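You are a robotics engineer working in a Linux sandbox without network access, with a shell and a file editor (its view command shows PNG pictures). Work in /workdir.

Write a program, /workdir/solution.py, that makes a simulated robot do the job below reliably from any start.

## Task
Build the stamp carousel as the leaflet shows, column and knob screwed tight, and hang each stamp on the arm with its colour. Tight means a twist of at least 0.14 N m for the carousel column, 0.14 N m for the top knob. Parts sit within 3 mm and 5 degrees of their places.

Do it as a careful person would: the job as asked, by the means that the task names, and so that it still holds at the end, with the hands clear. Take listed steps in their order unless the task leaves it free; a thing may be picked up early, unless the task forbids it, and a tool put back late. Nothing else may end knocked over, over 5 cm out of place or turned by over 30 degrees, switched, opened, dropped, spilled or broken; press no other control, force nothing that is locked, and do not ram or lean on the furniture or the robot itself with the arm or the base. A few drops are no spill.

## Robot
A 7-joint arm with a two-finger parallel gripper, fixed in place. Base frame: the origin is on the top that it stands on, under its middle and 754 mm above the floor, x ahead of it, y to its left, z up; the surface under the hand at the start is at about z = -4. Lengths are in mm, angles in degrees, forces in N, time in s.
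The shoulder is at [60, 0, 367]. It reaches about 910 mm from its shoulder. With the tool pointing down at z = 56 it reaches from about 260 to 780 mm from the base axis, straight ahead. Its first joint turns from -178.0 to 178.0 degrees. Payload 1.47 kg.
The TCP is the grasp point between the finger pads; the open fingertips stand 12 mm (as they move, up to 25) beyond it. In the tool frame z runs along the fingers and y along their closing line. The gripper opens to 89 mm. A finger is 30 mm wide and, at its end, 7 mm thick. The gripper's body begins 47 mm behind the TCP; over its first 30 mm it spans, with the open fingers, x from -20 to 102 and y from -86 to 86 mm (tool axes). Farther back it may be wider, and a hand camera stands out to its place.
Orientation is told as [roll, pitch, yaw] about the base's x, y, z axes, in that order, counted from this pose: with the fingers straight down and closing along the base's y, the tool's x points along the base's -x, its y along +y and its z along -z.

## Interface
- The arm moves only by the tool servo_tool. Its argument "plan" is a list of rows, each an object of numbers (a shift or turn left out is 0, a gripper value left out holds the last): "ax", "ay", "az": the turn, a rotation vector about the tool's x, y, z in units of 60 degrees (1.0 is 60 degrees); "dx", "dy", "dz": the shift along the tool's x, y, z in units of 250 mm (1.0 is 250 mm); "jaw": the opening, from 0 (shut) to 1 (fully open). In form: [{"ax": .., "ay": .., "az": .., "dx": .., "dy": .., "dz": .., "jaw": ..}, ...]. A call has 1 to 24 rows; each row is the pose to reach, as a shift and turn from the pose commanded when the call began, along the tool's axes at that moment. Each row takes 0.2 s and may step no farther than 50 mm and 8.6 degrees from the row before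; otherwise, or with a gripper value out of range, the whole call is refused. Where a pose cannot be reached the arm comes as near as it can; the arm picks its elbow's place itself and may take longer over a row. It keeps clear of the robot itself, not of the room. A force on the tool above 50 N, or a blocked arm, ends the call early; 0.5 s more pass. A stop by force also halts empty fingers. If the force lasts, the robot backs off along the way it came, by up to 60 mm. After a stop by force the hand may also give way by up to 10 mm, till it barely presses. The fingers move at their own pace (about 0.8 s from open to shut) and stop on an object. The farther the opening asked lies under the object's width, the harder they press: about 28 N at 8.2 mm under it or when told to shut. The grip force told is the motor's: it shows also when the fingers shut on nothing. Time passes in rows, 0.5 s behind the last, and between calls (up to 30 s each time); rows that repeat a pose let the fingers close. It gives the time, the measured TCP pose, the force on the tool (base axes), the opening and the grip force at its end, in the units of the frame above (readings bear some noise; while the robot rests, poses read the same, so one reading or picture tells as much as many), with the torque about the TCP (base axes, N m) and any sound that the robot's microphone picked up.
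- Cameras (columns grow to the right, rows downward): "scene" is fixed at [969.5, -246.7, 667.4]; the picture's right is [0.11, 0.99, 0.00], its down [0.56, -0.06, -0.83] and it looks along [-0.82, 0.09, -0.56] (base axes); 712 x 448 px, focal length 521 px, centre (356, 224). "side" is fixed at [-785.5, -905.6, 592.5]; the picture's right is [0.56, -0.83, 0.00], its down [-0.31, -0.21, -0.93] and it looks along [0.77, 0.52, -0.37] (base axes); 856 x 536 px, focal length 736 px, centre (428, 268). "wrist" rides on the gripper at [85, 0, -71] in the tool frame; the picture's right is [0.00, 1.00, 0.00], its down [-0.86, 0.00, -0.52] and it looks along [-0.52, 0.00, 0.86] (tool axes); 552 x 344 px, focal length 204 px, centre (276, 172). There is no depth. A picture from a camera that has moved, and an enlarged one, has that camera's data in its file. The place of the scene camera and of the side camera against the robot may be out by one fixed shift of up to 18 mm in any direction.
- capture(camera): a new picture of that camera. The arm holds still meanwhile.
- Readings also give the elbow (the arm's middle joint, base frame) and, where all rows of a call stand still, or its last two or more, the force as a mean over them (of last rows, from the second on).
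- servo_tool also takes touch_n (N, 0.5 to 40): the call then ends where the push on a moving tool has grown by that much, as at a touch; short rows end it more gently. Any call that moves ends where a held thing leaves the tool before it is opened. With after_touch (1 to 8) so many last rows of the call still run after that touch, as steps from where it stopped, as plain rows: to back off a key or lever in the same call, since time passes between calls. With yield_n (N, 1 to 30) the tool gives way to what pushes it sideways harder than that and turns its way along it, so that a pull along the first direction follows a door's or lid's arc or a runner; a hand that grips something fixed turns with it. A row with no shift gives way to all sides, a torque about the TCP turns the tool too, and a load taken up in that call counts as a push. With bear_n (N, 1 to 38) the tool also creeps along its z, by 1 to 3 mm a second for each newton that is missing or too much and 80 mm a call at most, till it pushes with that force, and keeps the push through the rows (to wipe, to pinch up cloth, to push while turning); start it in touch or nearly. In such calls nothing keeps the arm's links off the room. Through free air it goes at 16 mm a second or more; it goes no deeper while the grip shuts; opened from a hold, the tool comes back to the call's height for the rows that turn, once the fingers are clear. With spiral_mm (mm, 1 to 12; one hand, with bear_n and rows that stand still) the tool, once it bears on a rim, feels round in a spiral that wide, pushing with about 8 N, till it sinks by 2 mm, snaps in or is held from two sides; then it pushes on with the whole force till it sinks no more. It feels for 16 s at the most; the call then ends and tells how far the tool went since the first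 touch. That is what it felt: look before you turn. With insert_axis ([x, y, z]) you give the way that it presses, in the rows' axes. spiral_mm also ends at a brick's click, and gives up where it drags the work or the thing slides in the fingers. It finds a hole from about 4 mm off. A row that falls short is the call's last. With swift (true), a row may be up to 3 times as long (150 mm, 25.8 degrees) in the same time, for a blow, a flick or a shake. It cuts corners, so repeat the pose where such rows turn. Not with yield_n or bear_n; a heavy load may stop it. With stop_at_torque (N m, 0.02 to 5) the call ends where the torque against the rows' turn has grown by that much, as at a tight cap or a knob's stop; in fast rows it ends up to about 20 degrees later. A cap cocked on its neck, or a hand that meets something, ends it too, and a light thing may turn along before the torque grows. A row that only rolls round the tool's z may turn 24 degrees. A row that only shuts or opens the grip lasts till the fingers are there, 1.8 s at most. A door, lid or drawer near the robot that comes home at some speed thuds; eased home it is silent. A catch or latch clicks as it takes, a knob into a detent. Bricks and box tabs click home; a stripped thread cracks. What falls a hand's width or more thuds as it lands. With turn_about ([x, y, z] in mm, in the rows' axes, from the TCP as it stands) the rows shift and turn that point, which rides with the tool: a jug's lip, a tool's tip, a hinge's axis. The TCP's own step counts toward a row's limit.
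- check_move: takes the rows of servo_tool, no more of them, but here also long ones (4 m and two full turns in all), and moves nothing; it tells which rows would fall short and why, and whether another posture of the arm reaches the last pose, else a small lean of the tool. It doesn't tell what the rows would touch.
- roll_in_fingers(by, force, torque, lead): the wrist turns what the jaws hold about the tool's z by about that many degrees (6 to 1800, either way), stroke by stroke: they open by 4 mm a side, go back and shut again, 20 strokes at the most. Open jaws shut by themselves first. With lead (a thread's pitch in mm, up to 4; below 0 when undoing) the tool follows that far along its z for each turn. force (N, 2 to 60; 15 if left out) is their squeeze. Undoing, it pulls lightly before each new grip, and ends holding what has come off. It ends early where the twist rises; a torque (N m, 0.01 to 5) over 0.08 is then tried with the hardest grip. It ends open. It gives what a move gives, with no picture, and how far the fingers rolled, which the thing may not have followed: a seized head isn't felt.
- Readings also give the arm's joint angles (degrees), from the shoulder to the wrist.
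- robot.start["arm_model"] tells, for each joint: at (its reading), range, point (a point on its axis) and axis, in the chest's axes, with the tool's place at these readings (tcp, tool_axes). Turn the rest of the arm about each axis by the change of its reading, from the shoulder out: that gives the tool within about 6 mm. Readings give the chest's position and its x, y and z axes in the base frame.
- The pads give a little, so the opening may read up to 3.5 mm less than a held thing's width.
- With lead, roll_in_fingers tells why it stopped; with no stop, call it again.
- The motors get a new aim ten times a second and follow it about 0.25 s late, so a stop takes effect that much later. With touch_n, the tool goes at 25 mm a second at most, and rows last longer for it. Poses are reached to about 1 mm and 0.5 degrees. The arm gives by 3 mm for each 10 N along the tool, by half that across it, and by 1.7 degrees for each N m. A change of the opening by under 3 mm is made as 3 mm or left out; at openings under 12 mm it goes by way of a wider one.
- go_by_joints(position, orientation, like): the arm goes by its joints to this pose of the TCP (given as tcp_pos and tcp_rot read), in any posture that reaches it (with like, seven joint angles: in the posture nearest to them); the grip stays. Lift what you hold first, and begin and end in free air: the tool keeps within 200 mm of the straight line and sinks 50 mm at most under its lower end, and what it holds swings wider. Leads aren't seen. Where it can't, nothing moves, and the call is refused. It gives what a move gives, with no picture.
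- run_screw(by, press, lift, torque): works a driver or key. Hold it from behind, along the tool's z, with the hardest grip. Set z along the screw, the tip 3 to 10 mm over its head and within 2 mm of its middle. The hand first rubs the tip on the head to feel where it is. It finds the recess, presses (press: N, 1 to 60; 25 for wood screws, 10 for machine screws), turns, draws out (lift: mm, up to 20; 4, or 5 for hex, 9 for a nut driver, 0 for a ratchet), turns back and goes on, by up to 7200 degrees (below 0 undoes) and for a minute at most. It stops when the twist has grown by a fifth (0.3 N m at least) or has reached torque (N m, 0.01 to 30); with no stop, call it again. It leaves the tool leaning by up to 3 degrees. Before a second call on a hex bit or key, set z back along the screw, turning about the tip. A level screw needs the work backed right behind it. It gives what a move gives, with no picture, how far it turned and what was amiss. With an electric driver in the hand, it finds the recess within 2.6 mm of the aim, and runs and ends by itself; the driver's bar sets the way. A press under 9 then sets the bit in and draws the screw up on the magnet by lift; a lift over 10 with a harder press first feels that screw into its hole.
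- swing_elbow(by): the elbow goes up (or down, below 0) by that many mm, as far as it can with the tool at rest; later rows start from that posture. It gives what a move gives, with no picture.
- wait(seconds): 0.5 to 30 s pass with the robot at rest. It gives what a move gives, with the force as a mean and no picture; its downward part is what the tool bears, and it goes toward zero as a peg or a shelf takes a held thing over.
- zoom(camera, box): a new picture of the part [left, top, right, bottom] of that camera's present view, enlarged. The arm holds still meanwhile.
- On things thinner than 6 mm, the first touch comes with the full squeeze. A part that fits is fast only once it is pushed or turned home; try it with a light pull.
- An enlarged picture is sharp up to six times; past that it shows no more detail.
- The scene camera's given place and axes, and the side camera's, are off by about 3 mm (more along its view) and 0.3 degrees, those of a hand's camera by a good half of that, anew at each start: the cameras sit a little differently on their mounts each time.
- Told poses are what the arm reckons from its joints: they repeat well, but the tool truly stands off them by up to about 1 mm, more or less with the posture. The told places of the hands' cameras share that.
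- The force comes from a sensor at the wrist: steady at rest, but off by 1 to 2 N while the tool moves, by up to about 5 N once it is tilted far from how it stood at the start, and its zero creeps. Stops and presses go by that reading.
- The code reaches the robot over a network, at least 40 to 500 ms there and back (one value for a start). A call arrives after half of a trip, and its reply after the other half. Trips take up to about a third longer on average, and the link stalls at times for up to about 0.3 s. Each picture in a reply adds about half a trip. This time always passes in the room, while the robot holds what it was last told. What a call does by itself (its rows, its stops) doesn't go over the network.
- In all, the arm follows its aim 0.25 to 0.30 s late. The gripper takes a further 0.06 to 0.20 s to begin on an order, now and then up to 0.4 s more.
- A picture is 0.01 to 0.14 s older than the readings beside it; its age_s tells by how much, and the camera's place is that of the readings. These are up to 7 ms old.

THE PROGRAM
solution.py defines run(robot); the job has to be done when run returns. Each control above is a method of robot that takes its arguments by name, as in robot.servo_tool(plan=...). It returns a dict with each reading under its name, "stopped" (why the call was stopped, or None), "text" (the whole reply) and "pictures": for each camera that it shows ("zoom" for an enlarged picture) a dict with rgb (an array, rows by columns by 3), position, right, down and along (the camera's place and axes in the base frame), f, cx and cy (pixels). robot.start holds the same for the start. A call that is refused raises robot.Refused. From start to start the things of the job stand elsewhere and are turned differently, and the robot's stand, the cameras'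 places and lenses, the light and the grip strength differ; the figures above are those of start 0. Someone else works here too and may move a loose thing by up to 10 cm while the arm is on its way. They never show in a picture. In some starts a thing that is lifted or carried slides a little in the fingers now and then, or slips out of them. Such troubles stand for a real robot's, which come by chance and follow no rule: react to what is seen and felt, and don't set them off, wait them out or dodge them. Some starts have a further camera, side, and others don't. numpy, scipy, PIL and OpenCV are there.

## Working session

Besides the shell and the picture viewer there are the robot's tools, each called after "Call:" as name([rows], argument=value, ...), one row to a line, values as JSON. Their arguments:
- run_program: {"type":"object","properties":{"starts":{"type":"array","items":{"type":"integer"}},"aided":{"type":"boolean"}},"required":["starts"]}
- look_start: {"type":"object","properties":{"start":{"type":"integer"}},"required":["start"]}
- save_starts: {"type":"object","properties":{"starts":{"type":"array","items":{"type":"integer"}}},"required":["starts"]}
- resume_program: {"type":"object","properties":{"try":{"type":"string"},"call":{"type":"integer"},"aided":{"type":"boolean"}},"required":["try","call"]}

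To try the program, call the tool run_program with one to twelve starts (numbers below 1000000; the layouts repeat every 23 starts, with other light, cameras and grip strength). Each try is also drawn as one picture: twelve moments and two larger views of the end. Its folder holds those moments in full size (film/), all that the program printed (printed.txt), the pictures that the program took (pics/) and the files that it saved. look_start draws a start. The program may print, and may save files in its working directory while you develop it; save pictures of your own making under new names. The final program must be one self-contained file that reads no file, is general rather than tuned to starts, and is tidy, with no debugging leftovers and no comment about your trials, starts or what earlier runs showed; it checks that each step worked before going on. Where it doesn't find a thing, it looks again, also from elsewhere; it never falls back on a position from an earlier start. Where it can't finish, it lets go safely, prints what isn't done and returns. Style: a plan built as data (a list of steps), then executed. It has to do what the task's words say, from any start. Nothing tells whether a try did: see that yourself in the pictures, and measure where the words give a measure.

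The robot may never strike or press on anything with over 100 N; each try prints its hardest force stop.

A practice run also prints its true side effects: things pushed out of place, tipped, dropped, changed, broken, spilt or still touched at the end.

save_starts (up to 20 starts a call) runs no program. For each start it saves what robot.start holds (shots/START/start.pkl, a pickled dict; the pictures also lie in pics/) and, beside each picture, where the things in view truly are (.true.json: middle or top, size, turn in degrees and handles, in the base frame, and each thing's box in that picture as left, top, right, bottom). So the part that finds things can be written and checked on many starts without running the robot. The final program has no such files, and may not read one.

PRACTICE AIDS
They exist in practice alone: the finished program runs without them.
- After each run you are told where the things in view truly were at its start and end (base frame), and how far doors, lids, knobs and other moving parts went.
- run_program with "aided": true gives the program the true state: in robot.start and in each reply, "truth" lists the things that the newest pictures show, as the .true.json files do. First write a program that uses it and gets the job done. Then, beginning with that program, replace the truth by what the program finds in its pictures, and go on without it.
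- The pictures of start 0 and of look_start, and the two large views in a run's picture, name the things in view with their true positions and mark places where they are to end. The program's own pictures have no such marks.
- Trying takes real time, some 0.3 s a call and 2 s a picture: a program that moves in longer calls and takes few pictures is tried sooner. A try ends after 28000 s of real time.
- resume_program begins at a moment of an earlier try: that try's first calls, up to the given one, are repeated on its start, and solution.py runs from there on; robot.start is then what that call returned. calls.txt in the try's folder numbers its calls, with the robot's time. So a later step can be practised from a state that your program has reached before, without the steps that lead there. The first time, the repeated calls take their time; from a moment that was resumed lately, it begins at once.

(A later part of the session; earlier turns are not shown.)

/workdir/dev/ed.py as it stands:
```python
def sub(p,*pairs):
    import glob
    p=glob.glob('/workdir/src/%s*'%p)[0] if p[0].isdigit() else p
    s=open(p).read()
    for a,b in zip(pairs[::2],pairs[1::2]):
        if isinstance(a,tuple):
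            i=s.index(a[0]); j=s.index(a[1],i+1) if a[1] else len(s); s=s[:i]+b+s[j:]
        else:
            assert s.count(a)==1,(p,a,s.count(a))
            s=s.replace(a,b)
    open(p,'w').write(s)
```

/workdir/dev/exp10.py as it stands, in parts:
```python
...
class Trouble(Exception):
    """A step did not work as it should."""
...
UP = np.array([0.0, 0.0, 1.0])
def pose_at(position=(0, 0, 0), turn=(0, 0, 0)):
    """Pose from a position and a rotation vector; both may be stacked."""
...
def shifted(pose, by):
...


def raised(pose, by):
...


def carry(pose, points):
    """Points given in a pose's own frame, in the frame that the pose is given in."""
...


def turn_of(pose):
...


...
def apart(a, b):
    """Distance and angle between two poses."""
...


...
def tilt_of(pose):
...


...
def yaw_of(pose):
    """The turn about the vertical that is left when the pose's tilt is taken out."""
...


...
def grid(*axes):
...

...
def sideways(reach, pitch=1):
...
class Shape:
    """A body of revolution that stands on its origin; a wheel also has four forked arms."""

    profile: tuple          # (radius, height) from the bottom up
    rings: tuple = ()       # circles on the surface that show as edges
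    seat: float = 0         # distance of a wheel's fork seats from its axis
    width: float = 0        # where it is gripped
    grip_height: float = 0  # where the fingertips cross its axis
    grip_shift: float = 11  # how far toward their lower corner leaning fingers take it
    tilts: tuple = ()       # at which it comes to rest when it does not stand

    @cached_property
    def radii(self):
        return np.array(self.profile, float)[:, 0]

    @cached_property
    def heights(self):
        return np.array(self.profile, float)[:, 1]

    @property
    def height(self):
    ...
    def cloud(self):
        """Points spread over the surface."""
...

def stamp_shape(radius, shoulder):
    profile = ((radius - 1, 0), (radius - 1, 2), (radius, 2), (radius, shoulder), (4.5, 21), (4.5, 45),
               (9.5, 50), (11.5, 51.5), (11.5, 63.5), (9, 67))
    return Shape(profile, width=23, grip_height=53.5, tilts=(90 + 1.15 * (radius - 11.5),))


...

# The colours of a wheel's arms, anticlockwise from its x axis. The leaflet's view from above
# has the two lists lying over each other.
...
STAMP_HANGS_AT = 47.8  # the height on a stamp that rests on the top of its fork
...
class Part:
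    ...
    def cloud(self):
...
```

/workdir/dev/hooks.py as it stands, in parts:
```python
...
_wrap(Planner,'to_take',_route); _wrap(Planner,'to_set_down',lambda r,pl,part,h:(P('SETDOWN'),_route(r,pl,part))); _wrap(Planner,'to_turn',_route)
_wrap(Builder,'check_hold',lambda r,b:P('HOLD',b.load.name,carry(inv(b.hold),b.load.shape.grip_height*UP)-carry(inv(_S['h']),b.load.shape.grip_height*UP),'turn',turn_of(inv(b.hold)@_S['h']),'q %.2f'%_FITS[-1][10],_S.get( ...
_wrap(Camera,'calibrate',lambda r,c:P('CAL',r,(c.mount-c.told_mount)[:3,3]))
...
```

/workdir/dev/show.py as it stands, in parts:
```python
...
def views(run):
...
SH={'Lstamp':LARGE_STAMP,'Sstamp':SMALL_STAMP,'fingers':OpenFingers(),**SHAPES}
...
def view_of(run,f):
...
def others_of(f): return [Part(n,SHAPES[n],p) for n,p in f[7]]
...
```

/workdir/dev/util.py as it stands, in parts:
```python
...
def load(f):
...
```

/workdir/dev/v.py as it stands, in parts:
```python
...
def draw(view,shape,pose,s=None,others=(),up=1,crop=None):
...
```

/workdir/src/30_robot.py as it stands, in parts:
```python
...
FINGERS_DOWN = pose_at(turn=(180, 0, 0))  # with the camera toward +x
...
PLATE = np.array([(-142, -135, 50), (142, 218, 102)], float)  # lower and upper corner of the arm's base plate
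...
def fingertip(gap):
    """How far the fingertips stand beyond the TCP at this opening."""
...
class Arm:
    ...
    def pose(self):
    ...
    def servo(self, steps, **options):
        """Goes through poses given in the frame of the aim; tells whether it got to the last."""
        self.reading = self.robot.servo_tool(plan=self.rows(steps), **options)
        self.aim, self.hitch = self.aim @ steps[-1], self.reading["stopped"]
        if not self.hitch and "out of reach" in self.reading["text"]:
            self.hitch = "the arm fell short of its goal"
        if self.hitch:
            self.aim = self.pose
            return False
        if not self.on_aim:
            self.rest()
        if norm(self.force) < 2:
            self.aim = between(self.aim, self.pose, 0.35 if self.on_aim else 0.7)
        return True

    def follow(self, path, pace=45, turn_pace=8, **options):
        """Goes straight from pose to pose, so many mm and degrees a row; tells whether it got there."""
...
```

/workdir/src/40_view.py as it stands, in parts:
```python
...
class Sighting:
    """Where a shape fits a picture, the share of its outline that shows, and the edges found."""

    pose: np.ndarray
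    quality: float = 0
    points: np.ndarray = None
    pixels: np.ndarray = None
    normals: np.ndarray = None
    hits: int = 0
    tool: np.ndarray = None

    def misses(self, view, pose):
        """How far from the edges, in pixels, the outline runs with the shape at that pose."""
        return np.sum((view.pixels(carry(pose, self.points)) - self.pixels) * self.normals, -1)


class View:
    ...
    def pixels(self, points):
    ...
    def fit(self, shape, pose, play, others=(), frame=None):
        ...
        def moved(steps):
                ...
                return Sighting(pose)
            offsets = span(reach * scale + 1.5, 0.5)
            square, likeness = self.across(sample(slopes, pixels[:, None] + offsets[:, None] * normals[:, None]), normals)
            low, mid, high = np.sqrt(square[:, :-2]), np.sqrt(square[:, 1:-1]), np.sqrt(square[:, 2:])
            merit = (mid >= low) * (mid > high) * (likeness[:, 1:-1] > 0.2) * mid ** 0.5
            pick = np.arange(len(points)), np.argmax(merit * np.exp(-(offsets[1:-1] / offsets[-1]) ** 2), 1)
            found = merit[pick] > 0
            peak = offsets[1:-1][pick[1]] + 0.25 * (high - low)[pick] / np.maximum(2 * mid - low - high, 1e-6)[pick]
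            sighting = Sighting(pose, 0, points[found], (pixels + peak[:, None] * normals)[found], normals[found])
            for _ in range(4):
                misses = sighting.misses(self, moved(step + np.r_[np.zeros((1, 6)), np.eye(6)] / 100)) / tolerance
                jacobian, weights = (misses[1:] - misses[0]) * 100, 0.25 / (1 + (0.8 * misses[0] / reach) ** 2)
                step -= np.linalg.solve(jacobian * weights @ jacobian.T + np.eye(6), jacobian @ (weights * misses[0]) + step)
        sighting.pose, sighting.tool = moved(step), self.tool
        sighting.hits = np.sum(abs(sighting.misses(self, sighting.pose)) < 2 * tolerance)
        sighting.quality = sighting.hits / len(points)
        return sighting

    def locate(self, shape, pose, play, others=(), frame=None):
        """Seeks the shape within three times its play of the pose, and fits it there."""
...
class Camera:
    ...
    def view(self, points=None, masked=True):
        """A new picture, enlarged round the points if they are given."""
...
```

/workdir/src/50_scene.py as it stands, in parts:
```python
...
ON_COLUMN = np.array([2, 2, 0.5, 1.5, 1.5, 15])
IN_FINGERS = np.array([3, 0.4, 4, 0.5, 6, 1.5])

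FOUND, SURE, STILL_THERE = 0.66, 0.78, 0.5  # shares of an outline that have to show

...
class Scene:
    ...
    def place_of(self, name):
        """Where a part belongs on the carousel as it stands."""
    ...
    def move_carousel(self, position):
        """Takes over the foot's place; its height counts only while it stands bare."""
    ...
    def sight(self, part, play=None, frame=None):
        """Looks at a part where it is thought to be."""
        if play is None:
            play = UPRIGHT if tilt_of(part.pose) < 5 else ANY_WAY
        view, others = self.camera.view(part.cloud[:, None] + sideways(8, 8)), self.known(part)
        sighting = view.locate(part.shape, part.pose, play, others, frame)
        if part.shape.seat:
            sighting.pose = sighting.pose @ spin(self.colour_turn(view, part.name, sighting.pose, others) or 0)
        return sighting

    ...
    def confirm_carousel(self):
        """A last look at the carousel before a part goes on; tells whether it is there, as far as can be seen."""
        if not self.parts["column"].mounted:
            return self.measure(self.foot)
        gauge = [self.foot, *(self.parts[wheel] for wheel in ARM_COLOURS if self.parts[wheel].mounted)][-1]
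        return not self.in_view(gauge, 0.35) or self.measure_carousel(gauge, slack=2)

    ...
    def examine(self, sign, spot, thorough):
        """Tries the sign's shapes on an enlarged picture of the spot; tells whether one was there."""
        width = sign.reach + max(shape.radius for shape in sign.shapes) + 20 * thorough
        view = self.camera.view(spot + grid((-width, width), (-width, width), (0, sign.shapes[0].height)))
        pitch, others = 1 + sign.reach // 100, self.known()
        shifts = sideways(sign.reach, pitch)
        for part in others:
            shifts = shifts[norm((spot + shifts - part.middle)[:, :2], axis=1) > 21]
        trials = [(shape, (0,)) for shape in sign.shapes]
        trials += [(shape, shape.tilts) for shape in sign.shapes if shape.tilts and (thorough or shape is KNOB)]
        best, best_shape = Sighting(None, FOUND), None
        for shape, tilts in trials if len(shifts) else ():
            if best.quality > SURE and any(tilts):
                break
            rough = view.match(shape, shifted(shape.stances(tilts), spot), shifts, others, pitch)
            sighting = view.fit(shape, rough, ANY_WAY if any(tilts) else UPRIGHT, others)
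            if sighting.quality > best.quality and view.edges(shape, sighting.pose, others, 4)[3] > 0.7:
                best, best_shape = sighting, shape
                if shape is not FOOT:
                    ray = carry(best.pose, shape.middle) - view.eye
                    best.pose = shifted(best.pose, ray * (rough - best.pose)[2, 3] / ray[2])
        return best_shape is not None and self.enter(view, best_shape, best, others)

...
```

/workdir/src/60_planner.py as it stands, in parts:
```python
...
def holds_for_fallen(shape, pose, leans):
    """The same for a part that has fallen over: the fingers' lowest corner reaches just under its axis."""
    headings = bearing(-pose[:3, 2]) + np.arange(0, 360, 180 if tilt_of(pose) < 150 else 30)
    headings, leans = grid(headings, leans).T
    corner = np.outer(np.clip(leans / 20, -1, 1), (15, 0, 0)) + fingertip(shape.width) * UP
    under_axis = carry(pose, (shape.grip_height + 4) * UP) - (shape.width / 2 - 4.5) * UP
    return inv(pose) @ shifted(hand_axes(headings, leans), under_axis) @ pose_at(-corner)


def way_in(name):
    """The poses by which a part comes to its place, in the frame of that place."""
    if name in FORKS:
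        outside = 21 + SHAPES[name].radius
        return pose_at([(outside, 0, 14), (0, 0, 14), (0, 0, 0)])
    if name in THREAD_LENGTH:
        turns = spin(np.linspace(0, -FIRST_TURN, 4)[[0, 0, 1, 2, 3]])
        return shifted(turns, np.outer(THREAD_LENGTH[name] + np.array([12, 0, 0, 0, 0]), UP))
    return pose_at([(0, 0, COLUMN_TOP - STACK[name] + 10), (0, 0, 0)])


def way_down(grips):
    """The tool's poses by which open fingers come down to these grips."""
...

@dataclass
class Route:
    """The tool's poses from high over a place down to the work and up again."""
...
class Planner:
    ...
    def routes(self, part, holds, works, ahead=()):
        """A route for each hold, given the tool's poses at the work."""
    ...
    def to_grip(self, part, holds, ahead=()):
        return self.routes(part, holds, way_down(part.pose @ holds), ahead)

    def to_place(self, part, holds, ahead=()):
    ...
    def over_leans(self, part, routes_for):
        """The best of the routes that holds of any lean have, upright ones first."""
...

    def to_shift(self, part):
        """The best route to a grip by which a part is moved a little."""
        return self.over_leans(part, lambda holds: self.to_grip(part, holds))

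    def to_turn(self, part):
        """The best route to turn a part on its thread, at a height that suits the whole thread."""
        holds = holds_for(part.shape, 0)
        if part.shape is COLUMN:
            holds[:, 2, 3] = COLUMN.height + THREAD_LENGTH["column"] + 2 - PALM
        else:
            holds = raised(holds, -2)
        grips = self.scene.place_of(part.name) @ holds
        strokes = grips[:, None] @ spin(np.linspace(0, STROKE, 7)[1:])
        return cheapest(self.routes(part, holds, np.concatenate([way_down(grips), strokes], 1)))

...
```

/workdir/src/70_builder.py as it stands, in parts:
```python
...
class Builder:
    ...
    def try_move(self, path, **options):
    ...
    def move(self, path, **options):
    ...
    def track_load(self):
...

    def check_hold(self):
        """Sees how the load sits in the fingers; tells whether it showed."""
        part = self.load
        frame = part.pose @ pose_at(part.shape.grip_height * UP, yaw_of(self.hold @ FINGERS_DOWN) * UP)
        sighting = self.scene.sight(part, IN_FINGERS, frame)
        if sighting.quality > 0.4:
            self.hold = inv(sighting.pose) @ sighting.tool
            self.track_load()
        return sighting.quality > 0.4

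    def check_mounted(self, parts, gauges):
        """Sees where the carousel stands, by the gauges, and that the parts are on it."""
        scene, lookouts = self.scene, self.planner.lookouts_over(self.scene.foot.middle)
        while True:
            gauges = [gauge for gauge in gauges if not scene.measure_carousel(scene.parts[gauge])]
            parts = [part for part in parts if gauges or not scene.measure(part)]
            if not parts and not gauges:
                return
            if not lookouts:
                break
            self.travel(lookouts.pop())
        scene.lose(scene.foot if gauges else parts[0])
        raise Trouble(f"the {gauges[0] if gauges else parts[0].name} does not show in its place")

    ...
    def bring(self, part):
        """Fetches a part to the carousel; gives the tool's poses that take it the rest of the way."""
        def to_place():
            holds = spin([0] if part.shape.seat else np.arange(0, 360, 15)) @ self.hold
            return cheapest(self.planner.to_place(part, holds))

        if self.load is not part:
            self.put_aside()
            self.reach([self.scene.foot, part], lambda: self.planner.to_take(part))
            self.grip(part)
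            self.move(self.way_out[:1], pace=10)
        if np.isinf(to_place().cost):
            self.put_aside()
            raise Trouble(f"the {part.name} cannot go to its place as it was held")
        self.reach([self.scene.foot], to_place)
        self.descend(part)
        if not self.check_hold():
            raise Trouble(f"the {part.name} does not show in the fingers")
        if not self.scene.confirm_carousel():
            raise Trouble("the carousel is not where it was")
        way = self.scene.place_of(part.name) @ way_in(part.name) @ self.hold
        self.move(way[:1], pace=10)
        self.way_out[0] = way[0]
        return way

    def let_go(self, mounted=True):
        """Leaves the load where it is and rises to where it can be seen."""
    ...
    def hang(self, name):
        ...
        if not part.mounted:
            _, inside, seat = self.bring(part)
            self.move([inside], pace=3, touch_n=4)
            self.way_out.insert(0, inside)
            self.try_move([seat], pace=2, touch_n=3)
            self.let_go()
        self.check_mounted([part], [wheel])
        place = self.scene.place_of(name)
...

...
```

```bash
cd /workdir/dev && python - <<'E'
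from ed import sub
sub('20',('''    profile: tuple ''','''    @cached_property
    def radii'''),'''    profile: tuple          # (radius, height) from the bottom up
    rings: tuple = ()       # circles on the surface that show as edges
    seat: float = 0         # distance of a wheel's fork seats from its axis
    handle: float = 0       # height of the middle of the stretch by which it is gripped
    width: float = 0        # of that stretch
    grip_height: float = 0  # where the fingertips cross its axis
    grip_shift: float = 11  # how far toward their lower corner leaning fingers take it
    tilts: tuple = ()       # at which it comes to rest when it does not stand

''',
('''    return Shape(profile, width=23''','''# The colours of a wheel'''),'''    return Shape(profile, handle=57.5, width=23, grip_height=44.5, tilts=(90 + 1.15 * (radius - 11.5),))


def wheel_shape(seat, **grip):
    return Shape(((12, 0), (12, 22)), ((5.6, 21.5),), seat, handle=15, width=24, **grip)


FOOT = Shape(((69, 0), (69, 9), (15.5, 14), (13, 20), (4, 20), (4, 25.5), (3, 28)), ((4, 20),))
COLUMN = Shape(((12.2, 0), (12.2, 31), (9, 36), (9, 75), (5, 75), (5, 191), (4, 192.5), (4, 198), (3, 200.5)),
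               ((12.2, 31), (9, 36), (9, 75), (5, 191), (3, 200.5)),
               handle=175, width=10, grip_height=166, tilts=(92.6,))
SPACER = Shape(((8.75, 0), (8.75, 72)), ((8.75, 72), (5.6, 71.5)), handle=58, width=17.6, grip_height=50, tilts=(90,))
KNOB = Shape(((13.7, 0), (13.7, 16.4), (8.5, 21)), ((13.7, 16.4),),
             handle=9, width=28, grip_height=4.5, tilts=(22, 36, 90, 180))
LARGE_WHEEL = wheel_shape(64, grip_height=10, grip_shift=3)
SMALL_WHEEL = wheel_shape(40, grip_height=8.5, grip_shift=7)
LARGE_STAMP, SMALL_STAMP = stamp_shape(18), stamp_shape(12)

''','''def stamp_shape(radius, shoulder):''','''def stamp_shape(radius):''','''(radius, shoulder), (4.5''','''(radius, 14), (4.5''')
sub('40','''    tool: np.ndarray = None

    def misses(self, view, pose):''','''    view: object = None

    def misses(self, pose):''',
'''        return np.sum((view.pixels(carry(pose, self.points)) - self.pixels) * self.normals, -1)
''','''        return np.sum((self.view.pixels(carry(pose, self.points)) - self.pixels) * self.normals, -1)

    def keep_height(self, expected, slack=0):
        """One picture tells distance poorly: slides the shape along the line of sight to the height expected."""
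        middle = self.points.mean(0)
        ray, rise = carry(self.pose, middle) - self.view.eye, carry(expected - self.pose, middle)[2]
        self.pose = shifted(self.pose, ray / ray[2] * (rise - np.clip(rise, -slack, slack)))
''',
'''            sighting = Sighting(pose, 0, points[found], (pixels + peak[:, None] * normals)[found], normals[found])
''','''            pixels += peak[:, None] * normals
            sighting = Sighting(pose, 0, points[found], pixels[found], normals[found], view=self)
''',
'''sighting.misses(self, moved''','''sighting.misses(moved''','''sighting.misses(self, sighting.pose)''','''sighting.misses(sighting.pose)''',
'''        sighting.pose, sighting.tool = moved(step), self.tool
''','''        sighting.pose = moved(step)
''')
sub('50','''                    ray = carry(best.pose, shape.middle) - view.eye
                    best.pose = shifted(best.pose, ray * (rough - best.pose)[2, 3] / ray[2])
''','''                    best.keep_height(rough)
''',
'''            return False
        if part is self.foot:
            self.move_carousel(sighting.pose[:3, 3])
        else:
            part.pose = sighting.pose
''','''            return False
        if part.mounted:
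            sighting.keep_height(self.place_of(part.name), slack=3)
        if part is self.foot:
            self.move_carousel(sighting.pose[:3, 3])
        else:
            part.pose = sighting.pose
''','slack=2)','slack=4)',
'''IN_FINGERS = np.array([3, 0.4, 4, 0.5, 6, 1.5])
''','''IN_FINGERS = np.array([3, 0.4, 4, 0.5, 6, 1.5])
SLID_IN_FINGERS = np.array([5, 0.4, 6, 0.5, 17, 1.5])
''')
sub('60','''carry(pose, (shape.grip_height + 4) * UP)''','''carry(pose, shape.handle * UP)''',
'''pose_at([(outside, 0, 14), (0, 0, 14), (0, 0, 0)])''','''pose_at([(outside, 0, 16), (0, 0, 16), (0, 0, 12)])''',
'''@dataclass
class Route:''','''def way_up(part, grips):
    """The tool's poses by which a part is lifted; one that lies under the robot's plate is first drawn out."""
    points, aside = part.cloud[:, :2], np.zeros(3)
    depths = np.c_[points - PLATE[0, :2], PLATE[1, :2] - points] + 12
    depths = depths[depths.min(1) > 0].max(0, initial=0)
    if not depths.any():
        return way_down(grips)[..., :1, :, :]
    aside[depths.argmin() % 2] = depths.min() * np.sign(depths.argmin() - 1.5)
    return shifted(grips[..., None, :, :], [22 * UP, 22 * UP + aside, 60 * UP + aside])


@dataclass
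class Route:''',
'''        return self.routes(part, holds, way_down(part.pose @ holds), ahead)
''','''        grips = part.pose @ holds
        return self.routes(part, holds, np.concatenate([way_down(grips), way_up(part, grips)], 1), ahead)
''',
('''    def to_shift(''','''    def to_turn'''),'''    def to_shift(self, part):
        """The best route to any grip on a part; a hanging stamp is taken above its fork."""
        rise = STAMP_HANGS_AT + 7 - part.shape.grip_height if part.mounted else 0
        return self.over_leans(part, lambda holds: self.to_grip(part, raised(holds, rise)))

''')
sub('70',('''    def check_hold(''','''    def check_mounted'''),'''    def check_hold(self):
        """Sees how the load sits in the fingers; tells whether it showed."""
        part = self.load
        frame = pose_at(carry(part.pose, part.shape.handle * UP), turn_of(self.arm.pose))
        sighting = self.scene.sight(part, IN_FINGERS, frame)
        if sighting.quality < FOUND:
            sighting = max(sighting, self.scene.sight(part, SLID_IN_FINGERS, frame), key=lambda option: option.hits)
        if sighting.quality > 0.45:
            self.hold = inv(sighting.pose) @ sighting.view.tool
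            self.track_load()
        return sighting.quality > 0.45

''',
'''            self.move(self.way_out[:1], pace=10)
''','''            lift = way_up(part, self.arm.aim)
            self.way_out = [*lift, *self.route.poses[-2:]]
            self.move(lift, pace=10)
''',
'''        if not self.scene.confirm_carousel():''','''        if apart(self.hold, self.route.hold)[1] > 8:
            raise Trouble(f"the {part.name} has turned in the fingers")
        if not self.scene.confirm_carousel():''',
'''            _, inside, seat = self.bring(part)
''','''            inside = self.bring(part)[1]
''',
'''            self.try_move([seat], pace=2, touch_n=3)
            self.let_go()
''','''            tips = carry(self.hold, grid((-15, 15), [0], [fingertip(part.shape.width)]))
            seat = raised(self.scene.place_of(name), max(0, STAMP_HANGS_AT + 1 - tips[:, 2].min()))
            if not self.try_move([seat @ self.hold], pace=1.5, touch_n=3):
                self.move([raised(self.arm.aim, 1)])
            self.let_go()
''')
sub('50','''self.camera.view(part.cloud[:, None] + sideways(8, 8))''','''self.camera.view(part.cloud[:, None] + sideways(1) * max(8, 2 * play[4]))''')
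sub('/workdir/dev/hooks.py','''carry(inv(b.hold),b.load.shape.grip_height*UP)-carry(inv(_S['h']),b.load.shape.grip_height*UP)''','''carry(inv(b.hold),b.load.shape.handle*UP)-carry(inv(_S['h']),b.load.shape.handle*UP)''')
E
grep -n "reach\[" ../src/40*
```

```text
172:        shifts = grid(span(reach[0], 1), span(reach[1], 1), span(reach[2], 3 if reach[1] else 1)) @ frame[:3, :3].T
173:        turns = grid(*(span(angle, min(3, 150 / shape.height)) for angle in reach[3:]))
```

```bash
cd /workdir/dev && python - <<'E'
from ed import sub
sub('70','''pose_at(carry(part.pose, part.shape.handle * UP), turn_of(self.arm.pose))''','''part.pose @ pose_at(part.shape.handle * UP, yaw_of(self.hold @ FINGERS_DOWN) * UP)''')
sub('50','17, 1.5]','17, 2]')
E
cat > t21.py <<'E'
from show import *
run='/workdir/runs/024_start38'; f=[f for f in views(run) if f[0]==168][0]; v=view_of(run,f); t=time.time()
s=v.locate(SH[f[1]],f[5],SLID_IN_FINGERS,others_of(f),f[8]); print(s.quality,tilt_of(s.pose),time.time()-t)
E
export OMP_NUM_THREADS=1; python t21.py; (timeout 570 python p1.py 2 15 8 5 > o1.txt 2>&1 &  timeout 570 python p1.py 10 9 20 21 > o2.txt 2>&1; wait); cat o1.txt o2.txt; cd ..; grep -B6 -A1 "TROUBLE" runs/024_start25/log.txt | grep -E "route|check" | cut -c6-130; ./lg 024_start38 "STEP slide on large" 20 110 | grep -v fit | tail -7
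```

```text
0.5391566265060241 26.2589225868384 4.331744194030762
2 r231 az-25 yaw 45 14s col 1/0 T2 lar 22/30 yel 6/20 gre 3/0 blu 3/10 red 6/20 spa 6/0 sma 3/0 kno 19/35 T4 whi 3/0 tea 1/0 pur 3/0 ora 2/0 45s
15 r281 az0 yaw 45 11s col 1/0 T1 lar 18/30 yel 3/0 gre 5/0 blu 2/0 red 4/0 spa 3/0 sma 2/0 kno 4/0 T4 whi 1/0 tea 1/0 pur 1/0 ora 2/0 23s
8 r292 az22 yaw 45 11s col 1/0 T1 lar 11/30 yel 2/0 gre 2/0 blu 4/0 red 2/0 spa 3/0 sma 2/0 kno 4/0 T4 whi 2/0 tea 3/0 pur 1/0 ora 2/0 22s
5 r386 az-10 yaw 45 5s col 2/0 T0 lar 5/30 yel 7/10 gre 4/10 blu 4/10 red 4/10 spa 5/10 sma 2/0 kno 6/-35 T4 whi 1/0 tea 2/0 pur 1/0 ora 3/0 29s
10 r182 az-7 yaw 65 54s col 2/10 T6 lar 11/30 yel 8/20 gre 21/35 blu 2/10 red 4/10 spa 4/10 sma 2/10 kno 4/0 T5 whi 4/10 tea 5/20 pur 2/0 ora 5/10 88s
9 r423 az-27 yaw 45 5s col 3/10 T1 lar 5/30 yel 2/0 gre 7/-40 blu 3/0 red 4/-20 spa 4/10 sma 2/0 kno 7/10 T4 whi 6/-30 tea 1/0 pur 1/0 ora 2/0 34s
20 r252 az-6 yaw 45 11s col 1/0 T1 lar 6/30 yel 4/10 gre 4/10 blu 2/0 red 6/-20 spa 3/0 sma 2/0 kno 5/0 T4 whi 3/0 tea 4/10 pur 2/0 ora 2/0 32s
21 r262 az-55 yaw 45 12s col 2/10 T2 lar 7/30 yel 2/0 gre 5/30 blu 4/10 red 4/10 spa 5/0 sma 3/0 kno 8/0 T5 whi 4/0 tea 3/0 pur 2/0 ora 3/0 35s
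  #375 check would fall short: row 3 (row 3: the arm would meet the robot's body; short by 25.0 mm and 0.0 degrees; another p
TROUBLE the arm would fall short on its route
  route knob cost 12.4 lean -0 [ 59. -20.  28. 132.  10.  66. -83.]
  #380 check would fall short: row 3 (row 3: the arm would meet the robot's body; short by 27.0 mm and 0.0 degrees; another p
TROUBLE the arm would fall short on its route
  #386 check would fall short: row 3 (row 3: the arm would meet the robot's body; short by 26.0 mm and 0.0 degrees; another p
TROUBLE the arm would fall short on its route
#160 [205.4,206.3,28.6] F [0.2,-0.4,0.0] Tz -0.04 gap 38.1 [40,25,5,148,23,35,10] {'touch_n': 6} 
#162 [205.3,206.2,28.9] F [0.29,-0.36,-0.03] Tz -0.05 gap 24.0 [40,25,5,148,23,35,10] 
#163 [204.8,206.2,89.3] F [0.3,0.4,-1.0] Tz 0.01 gap 24.0 [40,12,4,151,20,46,14] 
#164 [242.1,235.0,346.2] F [0.1,0.1,-0.7] Tz -0.01 gap 24.0 [40,-12,1,127,14,93,26] 
#165 go_by t 263.5 [361.2,-7.8,345.6] F [-0.2,0.1,-0.5] Tz -0.02 gap 24.0 [-12,-12,-2,127,15,92,28] 
#167 [350.2,-4.4,260.8] F [0.4,-0.1,-0.3] Tz 0.02 gap 24.0 [-12,-9,-1,138,16,77,25] 
HOLD large wheel [1.56 0.13 3.49] turn [-0.3 15.48 0.52] q 0.45 E [0.6 0.1 -0.7] tt 35 ty -136.0
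```

```bash
cd /workdir/dev && cat >> t21.py <<'E'
a=draw(v,SH[f[1]],s.pose,None,others_of(f))
for k in range(2):
    fr=s.pose@inv(f[5])@f[8]; s=v.locate(SH[f[1]],s.pose,np.array([3,1,4,2,6,3]),others_of(f),fr); print(s.quality,tilt_of(s.pose),turn_of(inv(f[8])@s.pose@inv(f[5])@f[8]),(inv(f[8])@s.pose@inv(f[5])@f[8])[:3,3])
cv2.imwrite('a.png',cv2.hconcat([a,draw(v,SH[f[1]],s.pose,None,others_of(f))]))
E
python t21.py; cd ..;  grep -E "route knob" runs/024_start25/log.txt
```

```text
0.5391566265060241 26.2589225868384 3.989621877670288
0.5894428152492669 26.06508122017062 [  0.76 -25.96   1.46] [ 3.81 -0.33 -2.86]
0.6 26.06078314934231 [  0.74 -25.95   1.51] [ 3.86 -0.36 -2.83]
 985   route knob cost 11.5 lean -0 [ 91. -18.   0. 132.  -0.  65. -74.]
1003   route knob cost 12.4 lean -0 [ 59. -20.  28. 132.  10.  66. -83.]
1020   route knob cost 12.5 lean -0 [122. -20. -28. 132. -10.  66. 115.]
1038   route knob cost 13.1 lean 35 [ 70. -13.  -2. 130.  27.  86.  45.]
1089   route knob cost 4.4 lean -0 [ 34. -30. -51. 131. -24.  70. -19.]
```

View /workdir/dev/a.png

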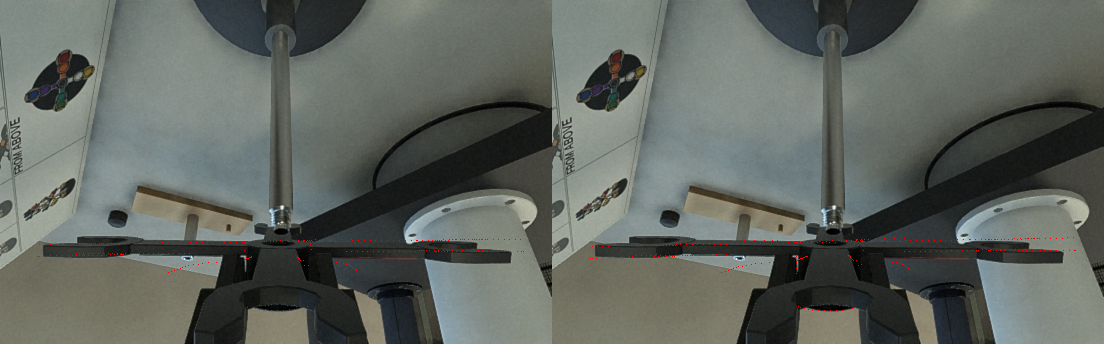

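```bash
cd /workdir/dev && python - <<'E'
from ed import sub
sub('70','''            sighting = max(sighting, self.scene.sight(part, SLID_IN_FINGERS, frame), key=lambda option: option.hits)
''','''            slid = self.scene.sight(part, SLID_IN_FINGERS, frame)
            sighting = slid if slid.quality > sighting.quality + 0.1 else sighting
''','sighting.quality > 0.45:','sighting.quality > 0.4:','return sighting.quality > 0.45','return sighting.quality > 0.4')
sub('60',('''        plate = grid(''','''        trunk ='''),'''        plate = np.concatenate([grid(np.linspace(*PLATE[:, 0], across), np.linspace(*PLATE[:, 1], along), PLATE[1:, 2])
                                for across, along in ((5, 70), (60, 5))])
''')
E
cd .. && ./mk
```

```text
(no output)
```

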